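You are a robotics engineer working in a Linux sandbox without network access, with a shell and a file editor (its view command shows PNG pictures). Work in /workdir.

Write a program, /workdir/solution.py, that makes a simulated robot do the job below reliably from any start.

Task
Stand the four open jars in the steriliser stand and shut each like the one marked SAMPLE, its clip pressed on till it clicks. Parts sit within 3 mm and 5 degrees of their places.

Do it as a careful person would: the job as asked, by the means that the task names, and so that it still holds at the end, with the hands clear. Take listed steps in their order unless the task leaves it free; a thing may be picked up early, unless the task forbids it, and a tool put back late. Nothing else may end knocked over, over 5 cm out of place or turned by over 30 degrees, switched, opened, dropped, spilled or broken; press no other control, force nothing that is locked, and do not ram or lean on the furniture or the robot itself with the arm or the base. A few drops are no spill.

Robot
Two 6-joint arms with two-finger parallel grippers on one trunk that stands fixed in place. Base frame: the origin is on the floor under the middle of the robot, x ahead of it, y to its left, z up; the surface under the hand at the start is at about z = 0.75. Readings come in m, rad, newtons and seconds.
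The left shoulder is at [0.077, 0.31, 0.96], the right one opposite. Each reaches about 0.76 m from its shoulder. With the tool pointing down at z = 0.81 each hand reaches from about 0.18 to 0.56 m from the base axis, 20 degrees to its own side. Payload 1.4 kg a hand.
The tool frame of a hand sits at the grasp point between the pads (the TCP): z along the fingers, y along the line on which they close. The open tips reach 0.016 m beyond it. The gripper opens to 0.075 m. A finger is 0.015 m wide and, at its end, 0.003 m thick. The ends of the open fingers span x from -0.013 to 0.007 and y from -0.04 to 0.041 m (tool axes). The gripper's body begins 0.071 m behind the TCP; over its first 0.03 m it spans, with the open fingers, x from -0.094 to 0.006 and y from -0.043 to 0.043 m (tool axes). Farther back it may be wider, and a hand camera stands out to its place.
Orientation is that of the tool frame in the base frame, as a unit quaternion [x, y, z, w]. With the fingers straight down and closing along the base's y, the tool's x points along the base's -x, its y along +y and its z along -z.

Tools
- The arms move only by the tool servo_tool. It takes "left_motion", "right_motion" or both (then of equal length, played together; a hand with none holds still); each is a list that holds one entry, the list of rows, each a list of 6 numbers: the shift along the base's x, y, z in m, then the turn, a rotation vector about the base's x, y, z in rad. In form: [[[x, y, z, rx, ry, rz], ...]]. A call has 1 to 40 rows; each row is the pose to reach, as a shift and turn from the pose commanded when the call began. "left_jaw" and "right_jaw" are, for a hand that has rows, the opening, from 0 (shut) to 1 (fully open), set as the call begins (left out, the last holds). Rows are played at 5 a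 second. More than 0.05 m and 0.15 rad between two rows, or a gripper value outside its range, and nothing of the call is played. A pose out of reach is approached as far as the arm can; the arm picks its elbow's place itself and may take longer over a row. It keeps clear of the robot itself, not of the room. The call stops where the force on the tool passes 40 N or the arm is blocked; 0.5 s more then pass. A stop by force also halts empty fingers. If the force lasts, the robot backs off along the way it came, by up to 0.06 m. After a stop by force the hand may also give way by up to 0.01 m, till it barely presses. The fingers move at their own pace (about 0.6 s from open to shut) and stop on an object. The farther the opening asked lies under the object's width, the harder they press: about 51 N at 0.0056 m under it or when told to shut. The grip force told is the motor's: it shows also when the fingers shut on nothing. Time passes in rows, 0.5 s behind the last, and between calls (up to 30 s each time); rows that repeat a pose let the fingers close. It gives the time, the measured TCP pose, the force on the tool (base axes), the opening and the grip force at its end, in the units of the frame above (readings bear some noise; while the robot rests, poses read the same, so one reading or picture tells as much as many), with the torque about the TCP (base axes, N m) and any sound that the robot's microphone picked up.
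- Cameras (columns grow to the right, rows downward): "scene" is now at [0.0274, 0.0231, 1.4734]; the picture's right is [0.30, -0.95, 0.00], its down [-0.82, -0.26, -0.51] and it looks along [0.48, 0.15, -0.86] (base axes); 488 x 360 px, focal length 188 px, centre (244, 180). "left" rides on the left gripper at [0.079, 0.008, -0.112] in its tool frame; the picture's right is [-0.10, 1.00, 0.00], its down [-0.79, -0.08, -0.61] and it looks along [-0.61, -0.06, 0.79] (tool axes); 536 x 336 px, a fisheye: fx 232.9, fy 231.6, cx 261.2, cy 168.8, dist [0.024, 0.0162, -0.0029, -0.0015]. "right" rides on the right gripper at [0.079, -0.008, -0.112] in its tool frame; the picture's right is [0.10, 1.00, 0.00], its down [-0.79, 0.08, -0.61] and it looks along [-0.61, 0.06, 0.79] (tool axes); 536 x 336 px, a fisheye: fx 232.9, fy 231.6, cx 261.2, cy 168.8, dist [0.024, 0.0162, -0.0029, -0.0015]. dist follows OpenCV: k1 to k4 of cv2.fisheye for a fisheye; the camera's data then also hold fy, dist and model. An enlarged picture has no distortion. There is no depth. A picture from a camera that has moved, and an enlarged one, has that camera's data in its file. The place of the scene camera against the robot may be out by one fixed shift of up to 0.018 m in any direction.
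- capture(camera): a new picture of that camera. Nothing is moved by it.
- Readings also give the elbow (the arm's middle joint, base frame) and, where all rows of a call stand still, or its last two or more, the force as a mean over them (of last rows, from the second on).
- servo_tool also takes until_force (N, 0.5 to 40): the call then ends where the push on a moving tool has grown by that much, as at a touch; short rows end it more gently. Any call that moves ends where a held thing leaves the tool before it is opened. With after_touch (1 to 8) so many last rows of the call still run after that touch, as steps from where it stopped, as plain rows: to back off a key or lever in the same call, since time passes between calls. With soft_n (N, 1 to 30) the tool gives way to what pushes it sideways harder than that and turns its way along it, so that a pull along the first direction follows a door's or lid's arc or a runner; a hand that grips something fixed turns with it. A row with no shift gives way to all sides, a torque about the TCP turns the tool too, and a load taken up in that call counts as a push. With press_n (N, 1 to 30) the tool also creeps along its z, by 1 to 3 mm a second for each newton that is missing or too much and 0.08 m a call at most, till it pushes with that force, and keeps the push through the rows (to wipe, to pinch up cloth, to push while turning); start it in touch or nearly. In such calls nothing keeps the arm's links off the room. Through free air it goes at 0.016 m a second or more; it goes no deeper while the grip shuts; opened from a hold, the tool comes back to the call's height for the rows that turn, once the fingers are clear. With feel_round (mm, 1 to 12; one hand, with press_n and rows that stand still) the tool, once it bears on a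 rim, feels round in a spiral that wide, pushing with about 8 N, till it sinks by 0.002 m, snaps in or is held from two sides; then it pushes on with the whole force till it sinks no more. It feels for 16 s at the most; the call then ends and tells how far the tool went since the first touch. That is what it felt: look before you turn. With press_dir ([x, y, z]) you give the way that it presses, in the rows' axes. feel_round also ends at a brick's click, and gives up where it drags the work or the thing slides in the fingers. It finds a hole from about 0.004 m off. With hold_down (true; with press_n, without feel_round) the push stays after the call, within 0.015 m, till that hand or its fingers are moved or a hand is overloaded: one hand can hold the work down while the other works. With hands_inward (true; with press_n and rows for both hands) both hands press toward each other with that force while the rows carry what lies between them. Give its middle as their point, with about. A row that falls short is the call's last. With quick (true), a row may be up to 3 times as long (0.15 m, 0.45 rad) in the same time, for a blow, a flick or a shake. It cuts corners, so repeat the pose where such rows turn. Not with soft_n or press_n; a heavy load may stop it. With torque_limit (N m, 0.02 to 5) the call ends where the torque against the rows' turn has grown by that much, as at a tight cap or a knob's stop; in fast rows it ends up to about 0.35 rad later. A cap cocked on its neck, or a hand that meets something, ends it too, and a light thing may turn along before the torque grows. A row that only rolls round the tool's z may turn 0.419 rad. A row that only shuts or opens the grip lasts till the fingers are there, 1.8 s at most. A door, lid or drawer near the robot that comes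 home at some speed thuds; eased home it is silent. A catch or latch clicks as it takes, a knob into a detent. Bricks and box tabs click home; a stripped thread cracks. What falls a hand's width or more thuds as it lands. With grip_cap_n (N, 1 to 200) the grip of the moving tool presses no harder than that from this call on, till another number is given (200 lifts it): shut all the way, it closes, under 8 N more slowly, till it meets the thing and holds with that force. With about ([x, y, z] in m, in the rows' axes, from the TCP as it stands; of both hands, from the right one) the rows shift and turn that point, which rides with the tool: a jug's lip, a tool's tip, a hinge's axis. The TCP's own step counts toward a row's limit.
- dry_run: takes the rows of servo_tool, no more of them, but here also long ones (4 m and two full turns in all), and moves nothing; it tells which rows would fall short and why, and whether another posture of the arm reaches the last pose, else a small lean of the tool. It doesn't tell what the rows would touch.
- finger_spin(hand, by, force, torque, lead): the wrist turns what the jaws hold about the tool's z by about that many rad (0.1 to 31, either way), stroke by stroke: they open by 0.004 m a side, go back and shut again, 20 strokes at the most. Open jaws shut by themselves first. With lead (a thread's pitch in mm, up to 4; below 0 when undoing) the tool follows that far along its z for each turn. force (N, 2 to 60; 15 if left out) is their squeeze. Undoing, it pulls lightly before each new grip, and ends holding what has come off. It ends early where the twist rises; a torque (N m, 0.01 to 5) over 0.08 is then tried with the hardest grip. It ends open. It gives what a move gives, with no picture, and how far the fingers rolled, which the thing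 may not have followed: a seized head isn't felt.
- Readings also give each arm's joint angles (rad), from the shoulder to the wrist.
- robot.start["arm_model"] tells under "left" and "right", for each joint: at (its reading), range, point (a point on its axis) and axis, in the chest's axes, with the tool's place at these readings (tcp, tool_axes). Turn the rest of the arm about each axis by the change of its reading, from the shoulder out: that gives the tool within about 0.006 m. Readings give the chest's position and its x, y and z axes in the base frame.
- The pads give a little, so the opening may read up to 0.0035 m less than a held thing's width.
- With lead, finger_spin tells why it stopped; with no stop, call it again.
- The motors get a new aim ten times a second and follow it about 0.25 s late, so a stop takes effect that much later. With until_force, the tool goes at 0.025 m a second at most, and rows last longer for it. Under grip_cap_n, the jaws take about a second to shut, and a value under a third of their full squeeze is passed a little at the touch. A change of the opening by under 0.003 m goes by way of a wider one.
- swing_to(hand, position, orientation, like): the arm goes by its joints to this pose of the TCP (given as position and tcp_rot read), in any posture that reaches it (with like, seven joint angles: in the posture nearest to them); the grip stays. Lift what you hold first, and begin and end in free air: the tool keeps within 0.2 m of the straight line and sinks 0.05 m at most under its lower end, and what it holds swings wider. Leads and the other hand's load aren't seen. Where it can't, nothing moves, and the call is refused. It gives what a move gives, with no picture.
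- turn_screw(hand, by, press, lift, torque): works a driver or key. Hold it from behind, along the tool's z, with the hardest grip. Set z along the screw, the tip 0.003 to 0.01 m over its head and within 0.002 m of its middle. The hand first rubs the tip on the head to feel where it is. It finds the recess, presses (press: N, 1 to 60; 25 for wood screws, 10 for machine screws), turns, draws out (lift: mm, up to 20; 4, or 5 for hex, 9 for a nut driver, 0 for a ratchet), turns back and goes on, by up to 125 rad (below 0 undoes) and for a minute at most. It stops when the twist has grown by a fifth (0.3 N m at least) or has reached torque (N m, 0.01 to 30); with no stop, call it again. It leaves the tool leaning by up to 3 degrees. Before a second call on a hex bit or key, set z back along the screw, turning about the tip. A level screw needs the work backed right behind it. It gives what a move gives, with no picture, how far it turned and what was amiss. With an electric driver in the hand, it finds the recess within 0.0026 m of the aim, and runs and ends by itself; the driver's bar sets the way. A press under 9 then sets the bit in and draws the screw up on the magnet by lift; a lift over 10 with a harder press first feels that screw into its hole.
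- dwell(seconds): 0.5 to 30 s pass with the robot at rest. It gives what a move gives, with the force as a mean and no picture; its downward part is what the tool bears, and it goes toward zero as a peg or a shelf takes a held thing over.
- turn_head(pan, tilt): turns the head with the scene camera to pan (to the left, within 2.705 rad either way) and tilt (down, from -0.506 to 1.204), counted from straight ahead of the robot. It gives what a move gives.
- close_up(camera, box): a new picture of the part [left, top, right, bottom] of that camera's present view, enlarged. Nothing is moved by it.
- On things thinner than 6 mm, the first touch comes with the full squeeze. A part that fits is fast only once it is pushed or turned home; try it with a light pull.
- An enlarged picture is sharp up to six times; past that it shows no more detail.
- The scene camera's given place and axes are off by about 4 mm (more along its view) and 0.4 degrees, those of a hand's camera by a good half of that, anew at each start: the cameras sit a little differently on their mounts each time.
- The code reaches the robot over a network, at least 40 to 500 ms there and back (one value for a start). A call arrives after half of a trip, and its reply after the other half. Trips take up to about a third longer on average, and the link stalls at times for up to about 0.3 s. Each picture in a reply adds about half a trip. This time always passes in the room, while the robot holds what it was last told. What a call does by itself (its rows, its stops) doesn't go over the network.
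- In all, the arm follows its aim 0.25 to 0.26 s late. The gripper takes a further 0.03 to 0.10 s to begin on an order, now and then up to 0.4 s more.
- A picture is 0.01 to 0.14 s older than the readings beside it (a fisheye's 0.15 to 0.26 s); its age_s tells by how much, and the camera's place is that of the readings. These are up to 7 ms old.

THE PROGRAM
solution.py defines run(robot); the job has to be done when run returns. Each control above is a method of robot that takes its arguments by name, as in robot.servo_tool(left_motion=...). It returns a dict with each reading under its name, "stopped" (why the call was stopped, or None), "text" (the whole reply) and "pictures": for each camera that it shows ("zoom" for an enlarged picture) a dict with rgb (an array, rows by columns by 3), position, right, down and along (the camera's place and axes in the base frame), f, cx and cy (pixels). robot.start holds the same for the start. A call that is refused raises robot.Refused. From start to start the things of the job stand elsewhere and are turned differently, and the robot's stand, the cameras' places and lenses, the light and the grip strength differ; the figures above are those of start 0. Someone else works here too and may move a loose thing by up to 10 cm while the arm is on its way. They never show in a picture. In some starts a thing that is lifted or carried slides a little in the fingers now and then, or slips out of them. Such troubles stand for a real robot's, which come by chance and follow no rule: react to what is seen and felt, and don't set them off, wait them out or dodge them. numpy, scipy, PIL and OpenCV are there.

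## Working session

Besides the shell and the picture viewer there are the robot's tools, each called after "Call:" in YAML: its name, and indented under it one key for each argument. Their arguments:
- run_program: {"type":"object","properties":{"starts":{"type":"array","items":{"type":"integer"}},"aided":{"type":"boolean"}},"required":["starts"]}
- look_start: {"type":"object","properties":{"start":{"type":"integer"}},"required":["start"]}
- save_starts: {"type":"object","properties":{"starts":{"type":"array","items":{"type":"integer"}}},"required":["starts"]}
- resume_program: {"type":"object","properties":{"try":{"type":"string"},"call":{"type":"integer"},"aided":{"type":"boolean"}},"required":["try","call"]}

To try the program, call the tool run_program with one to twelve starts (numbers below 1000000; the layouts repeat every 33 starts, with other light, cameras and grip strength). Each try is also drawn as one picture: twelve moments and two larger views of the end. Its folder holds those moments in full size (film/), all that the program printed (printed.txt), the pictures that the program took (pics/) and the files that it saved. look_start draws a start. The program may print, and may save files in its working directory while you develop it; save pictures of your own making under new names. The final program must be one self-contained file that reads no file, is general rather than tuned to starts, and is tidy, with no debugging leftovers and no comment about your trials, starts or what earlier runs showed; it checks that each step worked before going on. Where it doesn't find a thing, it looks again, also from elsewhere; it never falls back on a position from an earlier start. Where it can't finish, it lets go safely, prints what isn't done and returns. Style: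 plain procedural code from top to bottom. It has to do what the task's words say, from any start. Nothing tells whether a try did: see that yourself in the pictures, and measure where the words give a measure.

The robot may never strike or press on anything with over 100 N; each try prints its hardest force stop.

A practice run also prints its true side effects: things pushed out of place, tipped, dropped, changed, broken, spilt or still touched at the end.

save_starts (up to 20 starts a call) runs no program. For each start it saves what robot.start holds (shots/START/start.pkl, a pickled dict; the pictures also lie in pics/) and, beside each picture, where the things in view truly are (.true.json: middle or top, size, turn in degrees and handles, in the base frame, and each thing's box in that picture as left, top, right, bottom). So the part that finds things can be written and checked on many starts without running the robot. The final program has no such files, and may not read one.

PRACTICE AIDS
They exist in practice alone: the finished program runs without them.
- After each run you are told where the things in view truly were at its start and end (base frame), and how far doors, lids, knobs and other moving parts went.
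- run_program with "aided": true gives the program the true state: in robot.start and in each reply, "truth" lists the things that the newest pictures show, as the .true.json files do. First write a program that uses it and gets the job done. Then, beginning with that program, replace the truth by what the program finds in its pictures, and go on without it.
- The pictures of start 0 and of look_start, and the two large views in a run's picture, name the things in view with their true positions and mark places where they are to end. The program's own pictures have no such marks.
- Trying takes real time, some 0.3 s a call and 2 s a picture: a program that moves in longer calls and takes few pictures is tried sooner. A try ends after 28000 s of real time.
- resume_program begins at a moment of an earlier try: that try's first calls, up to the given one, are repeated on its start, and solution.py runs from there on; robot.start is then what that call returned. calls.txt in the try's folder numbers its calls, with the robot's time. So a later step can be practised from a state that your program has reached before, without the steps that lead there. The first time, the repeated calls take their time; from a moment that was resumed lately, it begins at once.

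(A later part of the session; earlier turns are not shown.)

```bash
cd /workdir && cat src/10_geometry.py src/20_arm.py src/30_camera.py
```

```text
"""Stand four jars in the steriliser stand and shut each with a ring, a lid and a clip.

The scene camera finds the parts. Each arm is calibrated on the stand's grid of holes.
The hand cameras measure every part before it is gripped, in the fingers, and once it is put down.
Poses are 4 x 4 matrices in the base frame; lengths are in metres and angles in radians.
"""
from contextlib import suppress
from itertools import product

import cv2
import numpy as np
from scipy.optimize import least_squares
from scipy.spatial import cKDTree
from scipy.spatial.transform import Rotation

# ---------------------------------------------------------------- poses

DOWN = np.diag([-1.0, 1.0, -1.0, 1.0])


def shift(x=0.0, y=0.0, z=0.0):
    pose = np.eye(4)
    pose[:3, 3] = x, y, z
    return pose


def turn(axis, angle):
    i, j = {"x": (1, 2), "y": (2, 0), "z": (0, 1)}[axis]
    pose = np.eye(4)
    pose[i, i] = pose[j, j] = np.cos(angle)
    pose[j, i], pose[i, j] = np.sin(angle), -np.sin(angle)
    return pose


def as_pose(steps):
    """The poses of 6-vectors that hold a shift and a rotation vector."""
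    steps = np.array(steps, float)
    poses = np.tile(np.eye(4), steps.shape[:-1] + (1, 1))
    poses[..., :3, :3] = Rotation.from_rotvec(steps[..., 3:]).as_matrix()
    poses[..., :3, 3] = steps[..., :3]
    return poses


def step_between(start, end):
    """The shift and rotation vector, in base axes, that lead from one pose to another."""
    rotation = Rotation.from_matrix(end[:3, :3] @ start[:3, :3].T)
    return np.r_[end[:3, 3] - start[:3, 3], rotation.as_rotvec()]


def moved(poses, points):
    """Points given in the frame of each pose, in the outer frame."""
    return np.asarray(points) @ np.swapaxes(poses[..., :3, :3], -1, -2) + poses[..., None, :3, 3]


def upright(pose):
    """The pose turned about its origin by the least angle that makes its z point up."""
    axis = np.cross(pose[:3, 2], [0, 0, 1])
    angle = np.arccos(np.clip(pose[2, 2], -1, 1))
    result = as_pose(np.r_[pose[:3, 3], axis * angle / (np.linalg.norm(axis) + 1e-12)])
    result[:3, :3] = result[:3, :3] @ pose[:3, :3]
    return result


# ---------------------------------------------------------------- arms

UPPER_ARM, FOREARM, ELBOW_OFFSET, WRIST_LINK = 0.264, 0.245, 0.06, 0.074
WRIST_TO_TCP = shift(0.044, 0, 0.1663)
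JOINT_LOW = np.array([-2.5, -1.5, 0.56, -1.5, -1.5, -2.03])
JOINT_HIGH = np.array([2.5, 2.0, 3.0, 1.5, 1.5, 2.03])
SHOULDER, ELBOW, PITCH = 1, 2, 3
# With an elbow straighter than this, friction reads as a great force when the hand moves out or in.
STRETCHED = 0.86
FULL_OPENING = 0.075
# Every joint ends a move turning the same way, so that its friction lag and backlash stay the same.
SENSE = np.array([1, 1, 1, -1, -1, 1])
RUN_UP = np.array([0.012, 0.02, 0.02, 0.025, 0.02, 0.02])
# How far the command turns back before a joint does, and how that and its lag grow with the hand's lever.
BAND = np.array([0.016, 0.017, 0.03, 0.04, 0.036, 0.029])
BAND_PER_LEVER = np.array([0, 0.105, 0, 0, 0, 0])
LAG_PER_LEVER = np.array([0, 0.042, 0, 0, 0, 0])
STIFFNESS = np.array([35.0, 55.0, 45.0, 8.0, 8.0, 8.0])
POSE_WEIGHTS = np.array([1, 1, 1, 0.05, 0.05, 0.03]) * 1000


def new_arms(start):
    arms = []
    for name, side in (("left", 1), ("right", -1)):
        arm = {"name": name, "side": side, "both": arms, "base": np.array([0.06, 0.3 * side, 0.96]),
               "origin": np.zeros(3), "offsets": np.zeros(6), "lens": start["pictures"][name],
               "lag": np.array([0.008, 0.007, 0.013, -0.022, -0.019, 0.015]),
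               "load": 0.0, "tip": np.eye(4), "clicked": False, "misses": []}
        take_readings(arm, start)
        arm["command"] = arm["joints"]
        arm["mount"] = np.linalg.inv(forward(arm, arm["joints"])) @ camera_of(arm["lens"])["pose"]
        arms.append(arm)
    return arms


def forward(arm, joints):
    """The tool pose as the robot reckons it from azimuth, shoulder, elbow, pitch, roll and spin."""
    azimuth, shoulder, elbow, pitch, roll, spin = joints
    return (shift(*arm["base"]) @ turn("z", azimuth) @ shift(x=0.02)
            @ turn("y", shoulder) @ shift(z=UPPER_ARM)
            @ turn("y", elbow - np.pi / 2) @ shift(FOREARM, 0, ELBOW_OFFSET)
            @ turn("y", pitch - np.pi / 2) @ shift(z=-WRIST_LINK)
            @ turn("x", roll) @ turn("z", spin) @ DOWN @ WRIST_TO_TCP)


def tool_pose(arm, joints=None):
    """Where the tool truly is, by the arm's calibration."""
    joints = arm["joints"] if joints is None else joints
    return shift(*arm["origin"]) @ forward(arm, joints + arm["offsets"])


def tip_pose(arm, joints=None):
    """Where the part in the fingers is, or the tool if they are empty."""
    return tool_pose(arm, joints) @ arm["tip"]


def joints_for(arm, poses, straightest=0.3):
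    """The inverse of tool_pose for a stack of poses; one that needs a straighter elbow is drawn in level."""
    wrists = poses @ np.linalg.inv(WRIST_TO_TCP) @ DOWN
    x, y, z = (wrists[:, :3, 3] - arm["base"] - arm["origin"]).T
    azimuth = np.arctan2(y, x)
    hands = Rotation.from_euler("z", -azimuth[:, None]) * Rotation.from_matrix(wrists[:, :3, :3])
    tilt, roll, spin = hands.as_euler("YXZ").T
    out, up = np.hypot(x, y) - 0.02 + WRIST_LINK * np.sin(tilt), z + WRIST_LINK * np.cos(tilt)
    lower, crook = np.hypot(FOREARM, ELBOW_OFFSET), np.arctan2(ELBOW_OFFSET, FOREARM)
    farthest = UPPER_ARM**2 + lower**2 + 2 * UPPER_ARM * lower * np.cos(straightest - crook)
    out = np.minimum(out, np.sqrt(np.maximum(farthest - up**2, 0)))
    bend = np.arccos(np.clip((out**2 + up**2 - UPPER_ARM**2 - lower**2) / (2 * UPPER_ARM * lower), -1, 1))
    shoulder = np.arctan2(out, up) - np.arctan2(lower * np.sin(bend), UPPER_ARM + lower * np.cos(bend))
    elbow = bend + crook
    return np.c_[azimuth, shoulder, elbow, tilt - shoulder - elbow + np.pi, roll, spin] - arm["offsets"]


def room_in_joints(joints):
    return np.minimum(joints - JOINT_LOW, JOINT_HIGH - joints).min(axis=-1)


def tool_jacobian(arm, joints):
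    pose = forward(arm, joints)
    return np.array([step_between(pose, forward(arm, joints + step)) for step in np.eye(6) * 1e-5]).T / 1e-5


def take_readings(arm, reply):
    """Note the opening and the joints; the finer reading of the TCP refines the rounded angles."""
    name, side = arm["name"], arm["side"]
    angles = np.delete(reply[name + "_joint angles"], 2)
    joints = (angles - [0, 0, 0, 0, np.pi / 2, 0]) * [-side, 1, 1, 1, side, side]
    rest = reply[name + "_position"] - forward(arm, joints)[:3, 3]
    levers = tool_jacobian(arm, joints)[:3]
    arm["joints"] = joints + levers.T @ np.linalg.solve(levers @ levers.T + 0.005 * np.eye(3), rest)
    arm["opening"] = reply[name + "_gripper_width"]


def anchor(robot, arm, joints):
    """Command the arm outright to these joints nearby, so that later rows count from a known pose."""
    pose, side = forward(arm, joints), arm["side"]
    angles = np.insert(joints * [-side, 1, 1, 1, side, side] + [0, 0, 0, 0, np.pi / 2, 0], 2, 0)
    arm["command"] = joints
    with suppress(robot.Refused):
        take_readings(arm, robot.swing_to(hand=arm["name"], position=pose[:3, 3].tolist(), like=angles.tolist(),
                                          orientation=Rotation.from_matrix(pose[:3, :3]).as_quat().tolist()))


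def eased(arm, waypoints, softness):
    """Rows of joints through the waypoints. Speed builds up and dies down over so many rows,
    because the soft joints overshoot a sudden stop."""
    waypoints = np.concatenate([np.linspace(*pair, int(np.abs(pair[1] - pair[0]).max() / 0.1) + 1, endpoint=False)
                                for pair in zip(waypoints, waypoints[1:])] + [waypoints[-1:]])
    poses = [forward(arm, joints) for joints in waypoints]
    steps = np.array([step_between(*pair) for pair in zip(poses, poses[1:])])
    lengths = np.maximum(np.linalg.norm(steps[:, :3], axis=1) / 0.04, np.linalg.norm(steps[:, 3:], axis=1) / 0.12)
    marks = np.r_[0, np.cumsum(lengths + 1e-6)]
    speeds = np.convolve(np.ones(int(marks[-1]) + 1), np.hanning(softness + 2)[1:-1])
    times = np.cumsum(speeds) / speeds.sum() * marks[-1]
    return list(np.array([np.interp(times, marks, column) for column in waypoints.T]).T)


def play(robot, arm, rows, opening=None):
    """Command these rows of joints, and the opening if one is given; False if the arm doesn't get there.
    A stop leaves both arms commanded to where they are."""
    options = {} if opening is None else {arm["name"] + "_jaw": float(np.clip(opening / FULL_OPENING, 0, 1))}
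    for part in np.array_split(np.array(rows), (len(rows) + 39) // 40):
        start = forward(arm, arm["command"])
        options[arm["name"] + "_motion"] = [[step_between(start, forward(arm, row)).tolist() for row in part]]
        try:
            reply = robot.servo_tool(**options)
        except robot.Refused:
            return False
        arm["command"] = part[-1]
        take_readings(arm, reply)
        arm["clicked"] |= any(sound in reply["text"].partition("heard:")[2] for sound in ("click", "snap"))
        if reply["stopped"]:
            for each in arm["both"]:
                take_readings(each, reply)
                each["command"] = each["joints"]
            return False
        if np.abs(arm["command"] - arm["joints"]).max() > 0.13 and arm["load"] >= 0:
            anchor(robot, arm, arm["joints"])
            return False
    return True


def one_way_step(arm, joints, target, sense, least, still=(ELBOW,)):
    """The joint step nearest to the target in which each joint turns in its sense by at least so much.
    Some stay still, above all the elbow, which moves in jerks."""
    turns, least = np.delete(np.diag(sense), still, axis=0), np.delete(least, still)

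    def error(sizes):
        return np.r_[step_between(tip_pose(arm, joints + sizes @ turns), target) * POSE_WEIGHTS, sizes]

    return least_squares(error, least + 0.005, bounds=(least, np.inf), x_scale=0.01, ftol=1e-4).x @ turns


def hover_joints(arm, target, height):
    """Joints about this high over a target, from which all joints reach it in their sense."""
    joints = joints_for(arm, (target @ np.linalg.inv(arm["tip"]))[None])[0]
    return joints + one_way_step(arm, joints, shift(z=height) @ target, -SENSE, RUN_UP)


def command_for(arm, joints, drive=1.0):
    """The command that leaves the joints here, with the load in hand. A joint's drive is 1 where it comes
    in its sense, -1 where it comes against it, and 0 where it is to stay slack."""
    levers = -tool_jacobian(arm, joints)[2]
    lag = arm["lag"] + levers * (LAG_PER_LEVER - arm["load"] / STIFFNESS)
    return joints + lag - SENSE * (BAND + np.abs(levers) * BAND_PER_LEVER) * (1 - drive) / 2


def leg(arm, command, path, softness):
    """Rows that lead from a command along a path of joints, with each joint's friction taken up."""
    drives = np.tanh(np.diff(path, axis=0) * SENSE / 0.004)
    commands = np.array([command_for(arm, *pair) for pair in zip(path, np.r_[drives[:1], drives])])
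    commands[0] = command + 0.7 * (commands[0] - command)
    return eased(arm, [command, commands[0]], 1) + eased(arm, commands, softness)


def legs_between(arm, start, end):
    """Rows from one place to another; at full stretch, the joint that lifts the hand turns before the other."""
    change = (end - start)[[SHOULDER, ELBOW]]
    if min(start[ELBOW], end[ELBOW]) > STRETCHED - 0.06 or change.prod() > 0:
        return leg(arm, arm["command"], [start, end], 7)
    corner = start.copy()
    corner[[SHOULDER, ELBOW]] += np.minimum(change, 0)
    corner[PITCH] = min(corner[PITCH] - change.min(), JOINT_HIGH[PITCH])
    rows = leg(arm, arm["command"], [start, corner], 6)
    return rows + leg(arm, rows[-1], [corner, end], 7)


def arrive(robot, arm, joints):
    """Go to these joints with a short run-up, and learn how far they lag."""
    behind = joints - SENSE * RUN_UP
    rows = legs_between(arm, arm["joints"], behind)
    if not play(robot, arm, rows + leg(arm, rows[-1], [behind, joints], 6)):
        return False
    arm["lag"] = arm["lag"] + np.clip(arm["command"] - command_for(arm, arm["joints"]), -0.02, 0.02) * 0.4
    return True


def creep(robot, arm, target, aside, above, tries=6):
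    """Come down on the target from a hover and nudge the tip till it is no farther aside of it or above it
    than this, or till it has gone astray. Gives the way that is left, which is endless if the arm is stopped."""
    extra = np.zeros(6)
    for attempt in range(tries):
        miss = step_between(tip_pose(arm), target)[:3]
        far, low, wide = miss[2] < -0.02, -miss[2] < above, np.linalg.norm(miss[:2])
        if low and wide < aside or miss[2] > 0.003 or attempt and wide > 0.006:
            break
        aim = shift(z=0.009 if far else -miss[2] if low else above / 3) @ target
        step = one_way_step(arm, arm["joints"], aim, SENSE, np.zeros(6), [SHOULDER, ELBOW] if low else [ELBOW])
        driven = np.abs(step) > 0.001
        if not driven.any():
            break
        drive = np.where(driven, 1, np.insert(np.full(5, 0.4), ELBOW, 0))
        command = command_for(arm, arm["joints"] + step, drive) + extra * driven
        if not play(robot, arm, eased(arm, [arm["command"], command], 9 if far else 6)):
            return np.full(3, np.inf)
        extra[driven] = np.clip(command - command_for(arm, arm["joints"]), -0.02, 0.02)[driven]
    return step_between(tip_pose(arm), target)[:3]


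def rise(robot, arm, height):
    """Go straight up."""
    step = one_way_step(arm, arm["joints"], shift(z=height) @ tip_pose(arm), -SENSE, np.zeros(6))
    play(robot, arm, leg(arm, arm["command"], [arm["joints"], arm["joints"] + step], 6))


def relax(robot, arm):
    """Take all strain off the joints, so that the hand doesn't spring when it lets go."""
    arm["load"] = 0.0
    play(robot, arm, eased(arm, [arm["command"], command_for(arm, arm["joints"], 0)], 4))


def set_jaws(robot, arm, opening):
    """Open or shut the fingers where they are."""
    play(robot, arm, [arm["command"]] * 5, opening)


# ---------------------------------------------------------------- pictures

def camera_of(picture, pose=None):
    """A picture as a pinhole camera, at the given pose or else at the one that came with it."""
    if pose is None:
        pose = shift(*picture["position"])
        axes = np.array([picture["right"], picture["down"], picture["along"]]).T
        pose[:3, :3] = Rotation.from_matrix(axes).as_matrix()
    return {"pose": pose, "f": picture["f"], "centre": np.array([picture["cx"], picture["cy"]]),
            "rgb": picture["rgb"]}


def project(camera, points):
    local = (points - camera["pose"][:3, 3]) @ camera["pose"][:3, :3]
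    return local[..., :2] / np.maximum(local[..., 2:], 1e-3) * camera["f"] + camera["centre"]


def on_level(camera, pixels, height):
    """The points at this height that the pixels show."""
    rays = np.c_[(pixels - camera["centre"]) / camera["f"], np.ones(len(pixels))] @ camera["pose"][:3, :3].T
    return camera["pose"][:3, 3] + rays * (height - camera["pose"][2, 3]) / rays[:, 2:]


def sample(image, pixels):
    pixels = (pixels - 0.5).astype(np.float32)
    return cv2.remap(image, pixels[..., 0], pixels[..., 1], cv2.INTER_LINEAR, borderMode=cv2.BORDER_REPLICATE)


def level_grid(xs, ys, height):
    return np.stack(np.broadcast_arrays(xs[:, None], ys[None, :], height), axis=-1)


def close_up(robot, name, lens, pose, middle, half):
    size = np.array(lens["rgb"].shape[1::-1])
    middle = np.clip(middle, half, size - half)
    box = np.r_[middle - half, middle + half].tolist()
    return camera_of(robot.close_up(camera=name, box=box)["pictures"]["zoom"], pose)


def scene_view(robot, scene, point, focal):
    """An enlarged scene picture round a point, with this focal length."""
    half = np.array(scene["rgb"].shape[1::-1]) / 2 * scene["f"] / focal
    return close_up(robot, "scene", scene, scene["pose"], project(scene, np.asarray(point)), half)


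def hand_view(robot, arm, point, radius):
    """An enlarged hand picture that shows this much round a point, taken once the arm has come to rest."""
    play(robot, arm, [arm["command"]])
    pose, lens = tool_pose(arm) @ arm["mount"], arm["lens"]
    local = (point - pose[:3, 3]) @ pose[:3, :3]
    aside = np.linalg.norm(local[:2]) + 1e-9
    middle = local[:2] / aside * np.arctan2(aside, local[2]) * lens["f"] + [lens["cx"], lens["cy"]]
    half = np.clip(np.arctan2(radius, np.linalg.norm(local)) * lens["f"], 45, 120)
    return close_up(robot, arm["name"], lens, pose, middle, np.array([half, half]))
```

```bash
cd /workdir && cat src/40_shapes.py src/50_space.py src/60_calibration.py
```

```text
# ---------------------------------------------------------------- shapes and their edges

def unit(vectors):
    return vectors / np.maximum(np.linalg.norm(vectors, axis=-1, keepdims=True), 1e-12)


def edge(start, end, normals, seen, hidden):
    """Points along an edge, each with its direction, the normals of the two faces that meet there,
    and its weight when neither, one or both of these faces are turned to the camera."""
    count = max(1, round(np.linalg.norm(end - start) / 0.003))
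    return [np.r_[start + (end - start) * (k + 0.5) / count, unit(end - start), *normals, hidden, 1, seen]
            for k in range(count)]


def turned_shape(profile, hidden=0.0, at=(0, 0), facets=48):
    """The edges of a solid of revolution; its profile runs anticlockwise in (radius, height), in mm."""
    profile = np.array(profile) / 1000
    normals = unit(np.roll(profile, -1, axis=0) - profile)[:, ::-1] * [1, -1]
    step, rows = 2 * np.pi / facets, []

    def around(vector, angle):
        return np.array([vector[0] * np.cos(angle), vector[0] * np.sin(angle), vector[1]])

    for k, corner in enumerate(profile):
        following = profile[(k + 1) % len(profile)]
        for angle in np.arange(facets) * step:
            if corner[0] > 0:
                rows.append(np.r_[around(corner, angle), around((1, 0), angle + np.pi / 2),
                                  around(normals[k - 1], angle), around(normals[k], angle), hidden, 1, 1])
            if corner[0] > 0 and abs(normals[k][0]) > 0.5:
                rows += edge(around(corner, angle), around(following, angle),
                             [around(normals[k], angle + way * step / 2) for way in (-1, 1)], 0, 0)
    return np.array(rows) + np.r_[at, np.zeros(13)]


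def bar_shape(profile, width):
    """The edges of a bar along x; its profile runs anticlockwise in (y, z), in mm."""
    profile = np.c_[np.zeros(len(profile)), profile] / 1000
    normals = np.cross(unit(np.roll(profile, -1, axis=0) - profile), [1, 0, 0])
    half, rows = np.array([width / 2000, 0, 0]), []
    for k, corner in enumerate(profile):
        rows += edge(corner - half, corner + half, [normals[k - 1], normals[k]], 1, 0)
        for end in (half, -half):
            rows += edge(corner + end, profile[(k + 1) % len(profile)] + end, [normals[k], unit(end)], 1, 0)
    return np.array(rows)


def raised(shape, height):
    return shape + np.r_[0, 0, height, np.zeros(12)]


def mirrored(half):
    return half + [(-y, z) for y, z in half[::-1]]


def outline_shape(corners):
    """The edges along a chain of corners, in mm, that show from every side."""
    corners = np.array(corners) / 1000
    return np.array([row for pair in zip(corners, corners[1:]) for row in edge(*pair, np.zeros((2, 3)), 1, 1)])


# Each part has its origin in the middle of its underside. A ring's tab points along x, a clip spans along y.
SHAPES = {
    "jar": np.r_[turned_shape([(0, 4), (24.5, 4), (24.5, 56), (18.3, 62), (18.3, 66.5), (0, 66.5)]),
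                 turned_shape([(0, 0), (25, 0), (27, 2), (27, 58.5), (29, 58.5), (29, 64.5), (21.5, 64.5),
                               (21.5, 72.5), (20, 74), (18.5, 74), (0, 66)])],
    "ring": np.r_[turned_shape([(22.5, 0), (29, 0), (29, 3), (22.5, 3)]),
                  outline_shape([(29, -4.5, 3), (37, -4.5, 3), (37, 4.5, 3), (29, 4.5, 3)])],
    "lid": np.r_[turned_shape([(0, 0), (29, 0), (29, 13), (27, 15), (0, 15)]),
                 turned_shape([(0, 0), (23.7, 0), (22.5, 9), (0, 9)])],
    "clip": np.r_[bar_shape(mirrored([(30, 28.7), (29.9, 4.7), (33.7, 0), (34.8, 1), (31.5, 5.3), (31.7, 30)]), 16),
                  bar_shape(mirrored([(8.7, 30.2), (8.7, 41.3)]), 15.2)],
    "cup": turned_shape([(31, 0), (33.5, 0), (33.5, 22), (31, 22)]),
}
# The parts of a shut jar in their order, with the height of each over the jar's underside.
SEATS = {"jar": 0.0, "ring": 0.0645, "lid": 0.0675, "clip": 0.0537}
SHAPES["sample"] = np.concatenate([raised(SHAPES[kind], seat) for kind, seat in SEATS.items()])


def visible_edges(camera, shape, pose, cover):
    """The edge points of a shape that the picture should show: places, pixels, normals and weights."""
    sight = moved(np.linalg.inv(pose), [camera["pose"][:3, 3]]) - shape[:, :3]
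    facing = ((shape[:, 6:9] * sight).sum(1) > 0).astype(int) + ((shape[:, 9:12] * sight).sum(1) > 0)
    weights = shape[np.arange(len(shape)), 12 + facing]
    points = moved(pose, shape[:, :3])
    pixels = project(camera, points)
    along = project(camera, moved(pose, shape[:, :3] + shape[:, 3:6] * 1e-4)) - pixels
    shown = (weights > 0) & (pixels > 2).all(1) & (pixels < np.array(cover.shape[::-1]) - 2).all(1)
    shown[shown] = ~cover[tuple(pixels[shown, ::-1].astype(int).T)]
    return points[shown], pixels[shown], unit(along[shown, ::-1] * [1, -1]), weights[shown]


def edges_across(camera, pixels, normals, reach):
    """The strength and exact offset of the picture's edges on a line across each edge point."""
    if "log" not in camera:
        camera["log"] = cv2.GaussianBlur(np.log(camera["rgb"].astype(np.float32) + 25), (0, 0), 0.7)
    offsets = np.arange(-reach - 2, reach + 3)
    lines = pixels[:, None] + normals[:, None] * offsets[:, None]
    aside = normals[:, None, ::-1] * [1, -1]
    colours = np.mean([sample(camera["log"], lines + aside * k) for k in (-2.4, -1.2, 0, 1.2, 2.4)], axis=0)
    slope = np.linalg.norm(colours[:, 2:] - colours[:, :-2], axis=-1)
    before, here, after = slope[:, :-2], slope[:, 1:-1], slope[:, 2:]
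    peak = (here > before) & (here >= after)
    exact = offsets[2:-2] + peak * 0.5 * (after - before) / np.maximum(2 * here - before - after, 1e-6)
    return peak * here**2 / (here**2 + 0.08**2), exact


def edge_support(camera, shape, pose, cover, slack=1.2):
    """The share of a shape's edges that the picture confirms at this pose."""
    _, pixels, normals, weights = visible_edges(camera, shape, pose, cover)
    if len(pixels) < 12:
        return 0.0
    strength, exact = edges_across(camera, pixels, normals, int(3 * slack))
    return np.average((strength * np.exp(-0.5 * (exact / slack)**2)).max(1), weights=weights)


def align(camera, shape, guess, frame, spread, cover, centre, scatter, count):
    """Pull the edges of a shape onto those of the picture from many starting points round a centre.
    Poses count in units of the spread, from the guess, in the frame's axes. Gives the best few."""
    def pose_at(values):
        return frame @ as_pose(values * spread) @ np.linalg.inv(frame) @ guess

    points, pixels, normals, weights = visible_edges(camera, shape, pose_at(centre), cover)
    if len(pixels) < 12:
        return []
    nudges = pose_at(centre + np.eye(6) * 1e-3) @ np.linalg.inv(pose_at(centre))
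    slopes = ((project(camera, moved(nudges, points)) - pixels) * normals).sum(-1).T * 1e3
    reach = int(np.clip(2.5 * scatter * np.linalg.norm(slopes, axis=1).max(), 6, 60))
    strength, exact = edges_across(camera, pixels, normals, reach)
    strongest = np.argsort(-strength, axis=1)[:, :max(4, reach // 2)]
    strength, exact = (np.take_along_axis(table, strongest, 1) for table in (strength, exact))
    gaps = exact[:, None, :] - np.arange(-reach, reach + 1)[:, None]
    squares = (slopes[:, :, None] * slopes[:, None, :]).reshape(-1, 36)
    steps = np.random.default_rng(0).normal(0, scatter, (count, 6))
    steps[0], rows = 0, np.arange(len(pixels))
    for slack in (5, 3, 2, 1.2) if count > 1 else (2, 1.2):
        pull = strength[:, None, :] * np.exp(-0.5 * (gaps / slack)**2)
        match, nearest = pull.max(2), np.take_along_axis(exact, pull.argmax(2), 1)
        for _ in range(4):
            columns = np.clip(np.rint(steps @ slopes.T) + reach, 0, 2 * reach).astype(int)
            trust = match[rows, columns] * weights * 0.15 / slack**2
            steps = np.linalg.solve((trust @ squares).reshape(-1, 6, 6) + np.eye(6),
                                    ((trust * nearest[rows, columns]) @ slopes - centre)[..., None])[..., 0]
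    merit = match[rows, columns] @ weights / weights.sum() - 0.005 * ((centre + steps)**2).sum(1)
    best = []
    for step in steps[np.argsort(-merit)]:
        if len(best) < 4 and all(np.abs(slopes @ (step - other)).mean() > 1.5 for other in best):
            best.append(step)
    return [(centre + step, pose_at(centre + step)) for step in best]


def fit_shape(camera, shape, guess, frame, spread, cover=None):
    """The pose near the guess at which a shape's edges match the picture best, and how well they do.
    The spread tells how far the guess may be off, as a shift and a turn in the frame's axes."""
    cover = np.zeros(camera["rgb"].shape[:2], bool) if cover is None else cover
    problem = (camera, shape, guess, frame, np.array(spread), cover)
    results = [(-1.0, guess, 0.0)]
    for values, pose in align(*problem, np.zeros(6), 1.0, 120):
        for scatter, count in ((0.25, 20), (0.0, 1)):
            values, pose = (align(*problem, values, scatter, count) or [(values, pose)])[0]
        support = edge_support(camera, shape, pose, cover)
        results.append((support - 0.005 * values @ values, pose, support))
    return max(results, key=lambda result: result[0])[1:]


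# ---------------------------------------------------------------- free space

TABLE, BOARD, PLATE = 0.75, 0.762, 0.765
CELL, CLEARANCE = 0.002, 0.035
MAP_X, MAP_Y = np.arange(0.0, 0.9, CELL), np.arange(-0.7, 0.8, CELL)
# Sections of a finger in the tool frame: z, x of its back, and its thickness.
FINGER = np.array([(0.015, -0.006, 0.003), (0.0, -0.018, 0.007), (-0.02, -0.037, 0.012),
                   (-0.04, -0.06, 0.022), (-0.056, -0.096, 0.03)])
FINGER_FRONT = 0.006


def finger_points(opening, side):
    levels = np.r_[FINGER[0, 0], 0.008, np.arange(0, -0.057, -0.014)]
    backs, thicknesses = (np.interp(-levels, -FINGER[:, 0], FINGER[:, k]) for k in (1, 2))
    return np.array([(x, side * (opening / 2 + y), z) for z, back, thickness in zip(levels, backs, thicknesses)
                     for x in np.linspace(back, FINGER_FRONT, 3) for y in (0, thickness)])


def hand_points(opening):
    """Points on the fingers, the palm, the wrist and the camera, in the tool frame."""
    palm = [(x, y, -0.062) for x in (-0.094, -0.069, -0.044, -0.019, 0.006) for y in (-0.045, -0.015, 0.015, 0.045)]
    body = [(x, y, -0.088) for x in (-0.094, -0.069, -0.044, -0.019, 0.006) for y in (-0.043, 0.043)]
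    wrist = [(-0.044 + x, y, z) for x, y in ((-0.031, 0), (0, -0.031), (0, 0.031), (0.031, -0.02), (0.031, 0.02))
             for z in (-0.115, -0.15, -0.24)]
    camera = [(x, y, z) for x, z in ((0.068, -0.118), (0.085, -0.1), (0.11, -0.118)) for y in (-0.024, 0, 0.024)]
    return np.r_[finger_points(opening, 1), finger_points(opening, -1), palm, body, wrist, camera]


def cells_of(points):
    cells = np.rint((points[..., :2] - [MAP_X[0], MAP_Y[0]]) / CELL).astype(int)
    return np.clip(cells, 0, [len(MAP_X) - 1, len(MAP_Y) - 1])


def height_at(heights, points):
    cells = cells_of(points)
    return heights[cells[..., 0], cells[..., 1]]


def add_block(heights, points):
    """Raise the height map to the top of these points, all over their outline."""
    block = np.zeros_like(heights)
    cv2.fillConvexPoly(block, cv2.convexHull(cells_of(points)[:, ::-1].astype(np.int32)), points[:, 2].max())
    np.maximum(heights, block, out=heights)


def widened(heights, margin):
    size = 2 * round(margin / CELL) + 1
    return cv2.dilate(heights, cv2.getStructuringElement(cv2.MORPH_ELLIPSE, (size, size)))


def travel(robot, arm, goal, heights, load=np.zeros((0, 3)), opening=None):
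    """Rise, cross over everything in the height map and come down at the goal joints; False if that fails."""
    line = np.linspace(arm["joints"], goal, int(np.abs(goal - arm["joints"]).max() / 0.05) + 2)
    poses = np.array([tool_pose(arm, joints) for joints in line])
    points = moved(poses, np.r_[hand_points(FULL_OPENING), load])
    climb = (height_at(widened(heights, 0.034), points) + CLEARANCE - points[..., 2]).max(axis=1)
    poses[:, 2, 3] = np.maximum(poses[:, 2, 3], (poses[:, 2, 3] + climb).max())
    path = np.clip(joints_for(arm, poses, STRETCHED), JOINT_LOW, JOINT_HIGH)
    if np.abs(path[0] - arm["joints"]).max() > 0.01 and not play(robot, arm, legs_between(arm, arm["joints"], path[0])):
        return False
    if not play(robot, arm, leg(arm, arm["command"], path, 6), opening):
        return False
    anchor(robot, arm, arm["command"])
    return arrive(robot, arm, goal)


def park(robot, arm, heights):
    """Take the hand to the side, out of the scene camera's view and the other arm's way."""
    pose = shift(0.18, 0.48 * arm["side"], 1.0) @ turn("z", arm["side"]) @ DOWN
    for _ in range(4):
        if np.linalg.norm(step_between(tool_pose(arm), pose)[:3]) < 0.05:
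            break
        travel(robot, arm, joints_for(arm, pose[None])[0], heights)


# ---------------------------------------------------------------- calibration on the stand

HOLE_PITCH = 0.01194
CUP_PLACES = [(x, y) for x in (0.048, -0.048) for y in (0.048, -0.048)]
PLATE_SHAPE = turned_shape([(0, -3), (108, -3), (108, 0), (0, 0)], facets=96)
STAND_SHAPE = np.concatenate([PLATE_SHAPE] + [SHAPES["cup"] + np.r_[place, np.zeros(13)] for place in CUP_PLACES])
FINGERTIP_OUTLINE = np.array([(6, 7.5, -10), (6, 5.8, 0), (6, 3, 15), (6, 0, 15), (-4.5, 0, 15), (-13, 0, 6),
                              (-19, 0, -2), (-25.5, 0, -12)])


def find_holes(camera, stand, reach):
    """The places of small round dark spots at the level of the stand's plate, in the stand's frame."""
    fine = 0.0005
    axis = np.arange(-reach, reach, fine)
    grey = camera["rgb"].astype(np.float32).mean(axis=2)
    top = cv2.GaussianBlur(sample(grey, project(camera, moved(stand, level_grid(axis, axis, 0.0)))), (0, 0), 1)
    ground = cv2.morphologyEx(top, cv2.MORPH_CLOSE, cv2.getStructuringElement(cv2.MORPH_ELLIPSE, (17, 17)))
    dark = 1 - top / (ground + 1)
    _, labels, boxes, _ = cv2.connectedComponentsWithStats((dark > 0.25).astype(np.uint8))
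    spots = []
    for label, (left, up, width, height, area) in enumerate(boxes):
        if 20 < area < 130 and area > 0.62 * width * height and max(width, height) < 1.45 * min(width, height):
            window = np.s_[up:up + height, left:left + width]
            weights = (labels[window] == label) * np.clip(dark[window] - 0.25, 0, 0.2)
            spots.append((np.mgrid[window] * weights).sum(axis=(1, 2)) / weights.sum())
    return np.reshape(spots, (-1, 2)) * fine - reach


def number_holes(spots):
    """Grid numbers for the spots, counted from one in their midst, and which spots lie on the grid."""
    distances, neighbours = cKDTree(spots).query(spots, 5)
    regular = (np.abs(distances[:, 1:] / HOLE_PITCH - 1) < 0.25).all(axis=1)
    if regular.sum() < 4:
        return spots, np.zeros(len(spots), bool)
    away = np.linalg.norm(spots - np.median(spots[regular], axis=0), axis=1)
    first = np.argmin(np.where(regular, away, np.inf))
    links = (spots[neighbours[first, 1:]] - spots[first]) @ [1, 1j]
    numbers = (spots - spots[first]) @ [1, 1j] / (links**4).mean()**0.25
    numbers, away = np.c_[numbers.real, numbers.imag], np.linalg.norm(spots - spots[first], axis=1)
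    for radius, slack in ((0.022, 0.3), (0.035, 0.2), (0.05, 0.15), (0.08, 0.12), (0.2, 0.1), (0.2, 0.06)):
        good = (away < radius) & (np.abs(numbers - np.rint(numbers)).max(axis=1) < slack)
        mapping = cv2.findHomography(spots[good], np.rint(numbers[good]))[0] if good.sum() > 4 else None
        if mapping is None:
            return spots, np.zeros(len(spots), bool)
        numbers = cv2.perspectiveTransform(spots[None], mapping)[0]
    return np.rint(numbers), good


def sight_stand(camera, stand):
    """The camera's pose in the stand's frame, from the holes and the cups; None if they don't show."""
    spots = find_holes(camera, stand, 0.15)
    numbers, good = number_holes(spots) if len(spots) >= 30 else (spots, np.zeros(0, bool))
    if good.sum() < 30:
        return None
    pixels = project(camera, moved(stand, np.c_[spots[good], np.zeros(good.sum())]))
    numbers = numbers[good] + np.rint((spots[good] / HOLE_PITCH - numbers[good]).mean(axis=0))
    holes, rough = np.c_[numbers * HOLE_PITCH, np.zeros(len(numbers))], np.linalg.inv(stand) @ camera["pose"]
    solution = least_squares(lambda step: (project(dict(camera, pose=as_pose(step) @ rough), holes) - pixels).ravel(),
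                             np.zeros(6), loss="cauchy", f_scale=0.2, x_scale=0.01)
    seen, cover = dict(camera, pose=as_pose(solution.x) @ rough), np.zeros(camera["rgb"].shape[:2], bool)
    middles = [shift(i * HOLE_PITCH, j * HOLE_PITCH) for i in range(-5, 6) for j in range(-5, 6)]
    supports = [edge_support(seen, STAND_SHAPE, middle, cover, slack=1.5) for middle in middles]
    return np.linalg.inv(middles[np.argmax(supports)]) @ seen["pose"] if max(supports) > 0.4 else None


def stand_by_holes(camera, stand):
    """The stand's pose as a few of its holes show it, if that is within half their pitch; else None."""
    spots = find_holes(camera, stand, 0.105)
    if len(spots) < 8:
        return None
    phase = np.angle(np.exp(2j * np.pi * spots / HOLE_PITCH).mean(axis=0)) / (2 * np.pi)
    holes = np.c_[np.rint(spots / HOLE_PITCH - phase) * HOLE_PITCH, np.zeros(len(spots))]
    pixels = project(camera, moved(stand, np.c_[spots, np.zeros(len(spots))]))
    spread = np.array([0.01, 0.01, 0.006, 0.007, 0.007, 0.007])

    def errors(values):
        return np.r_[(project(camera, moved(stand @ as_pose(values * spread), holes)) - pixels).ravel() / 0.3, values]

    solution = least_squares(errors, np.r_[phase * HOLE_PITCH, np.zeros(4)] / spread, loss="cauchy")
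    matched = np.abs(solution.fun[:-6]).reshape(-1, 2).max(axis=1) < 3
    step = solution.x * spread
    step[:2] -= np.rint(step[:2] / HOLE_PITCH) * HOLE_PITCH
    return stand @ as_pose(step) if matched.sum() >= max(8, 0.6 * len(spots)) else None


def tints(camera):
    """How much redder than green and how much greener than blue each pixel is."""
    logs = np.log(cv2.GaussianBlur(camera["rgb"].astype(np.float32), (0, 0), 1) + 12)
    return logs[..., :2] - logs[..., 1:]


def colour_cast(camera, stand):
    """The tints that a camera gives to the stand's grey steel."""
    line = np.linspace(-0.1, 0.1, 100)
    steel = project(camera, moved(stand, np.r_[np.outer(line, [1, 0, 0]), np.outer(line, [0, 1, 0])]))
    return np.median(sample(tints(camera), steel[None])[0], axis=0)


def viewpoints(arm, point):
    """Joints from which the hand camera sees a point well, each unlike those before it."""
    way = point - arm["base"]
    facing = shift(*arm["base"][:2]) @ turn("z", np.arctan2(way[1], way[0]))
    poses = np.array([facing @ shift(out, aside, z) @ turn("z", heading) @ turn("y", -lean) @ DOWN
                      for out in np.arange(0.22, 0.66, 0.04) for aside in (-0.1, 0, 0.1) for z in (0.93, 0.99)
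                      for heading in (-0.7, -0.35, 0, 0.35, 0.7) for lean in (-0.3, 0, 0.3, 0.55, 0.75)])
    joints, cameras = joints_for(arm, poses), poses @ arm["mount"]
    sight = point - cameras[:, :3, 3]
    local = np.einsum("nij,ni->nj", cameras[:, :3, :3], unit(sight))
    good = ((room_in_joints(joints) > 0.15) & (unit(sight)[:, 2] < -0.55) & (np.linalg.norm(sight, axis=1) < 0.42)
            & (np.abs(local[:, 0]) < 0.25) & (local[:, 1] < -0.1) & (local[:, 1] > -0.45) & (poses[:, 0, 3] > 0.27))
    if not good.any():
        return []
    joints = joints[good]
    chosen = [joints[np.argmin(np.linalg.norm(joints - np.median(joints, axis=0), axis=1))]]
    for _ in range(9):
        chosen.append(joints[np.argmax(cKDTree(chosen).query(joints)[0])])
    return chosen


def fit_arm(arm, stand, views, mount):
    """Set the arm's joint offsets, origin and camera mount so that they explain its views of the stand."""
    spread = np.array([8, 5, 5, 35, 35, 35, 18, 15, 3, 0.4, 0.4, 0.4, 4, 4, 4]) / 1000

    def errors(values):
        arm["offsets"], arm["origin"], step = np.split(values * spread, [6, 9])
        arm["mount"] = as_pose(step) @ mount
        misses = [step_between(stand, tool_pose(arm, joints) @ arm["mount"] @ np.linalg.inv(seen))
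                  for joints, seen in views]
        return np.r_[(np.array(misses) / [6e-4, 6e-4, 8e-4, 2e-3, 2e-3, 2e-3]).ravel(), values]

    errors(least_squares(errors, np.zeros(15), loss="soft_l1", f_scale=3).x)


def mount_by_fingertips(robot, arm):
    """The hand camera's pose in the tool frame, from where it sees the open fingers; None if it doesn't."""
    camera = dict(hand_view(robot, arm, tool_pose(arm)[:3, 3], 0.058), pose=arm["mount"])
    outline = FINGERTIP_OUTLINE + [0, arm["opening"] * 500, 0]
    shape = np.r_[outline_shape(outline), outline_shape(outline * [1, -1, 1])]
    fingers, support = fit_shape(camera, shape, np.eye(4), np.eye(4), [0.003, 0.003, 0.004, 0, 0, 0])
    return np.linalg.inv(fingers) @ arm["mount"] if support > 0.65 else None


def calibrate(robot, arm, stand, heights):
    """Find where the arm truly stands against its readings; False if it cannot see enough for that."""
    mount, views = None, []
    for joints in viewpoints(arm, stand[:3, 3]):
        travel(robot, arm, joints, heights, opening=FULL_OPENING)
        if mount is None:
            mount = mount_by_fingertips(robot, arm)
        camera = hand_view(robot, arm, stand[:3, 3], 0.125)
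        seen = sight_stand(camera, stand)
        if seen is not None:
            views.append((arm["joints"], seen))
            arm["cast"] = colour_cast(dict(camera, pose=stand @ seen), stand)
        if views and mount is not None:
            fit_arm(arm, stand, views, mount)
            if len(views) >= 5:
                break
    return mount is not None and len(views) >= 3
```

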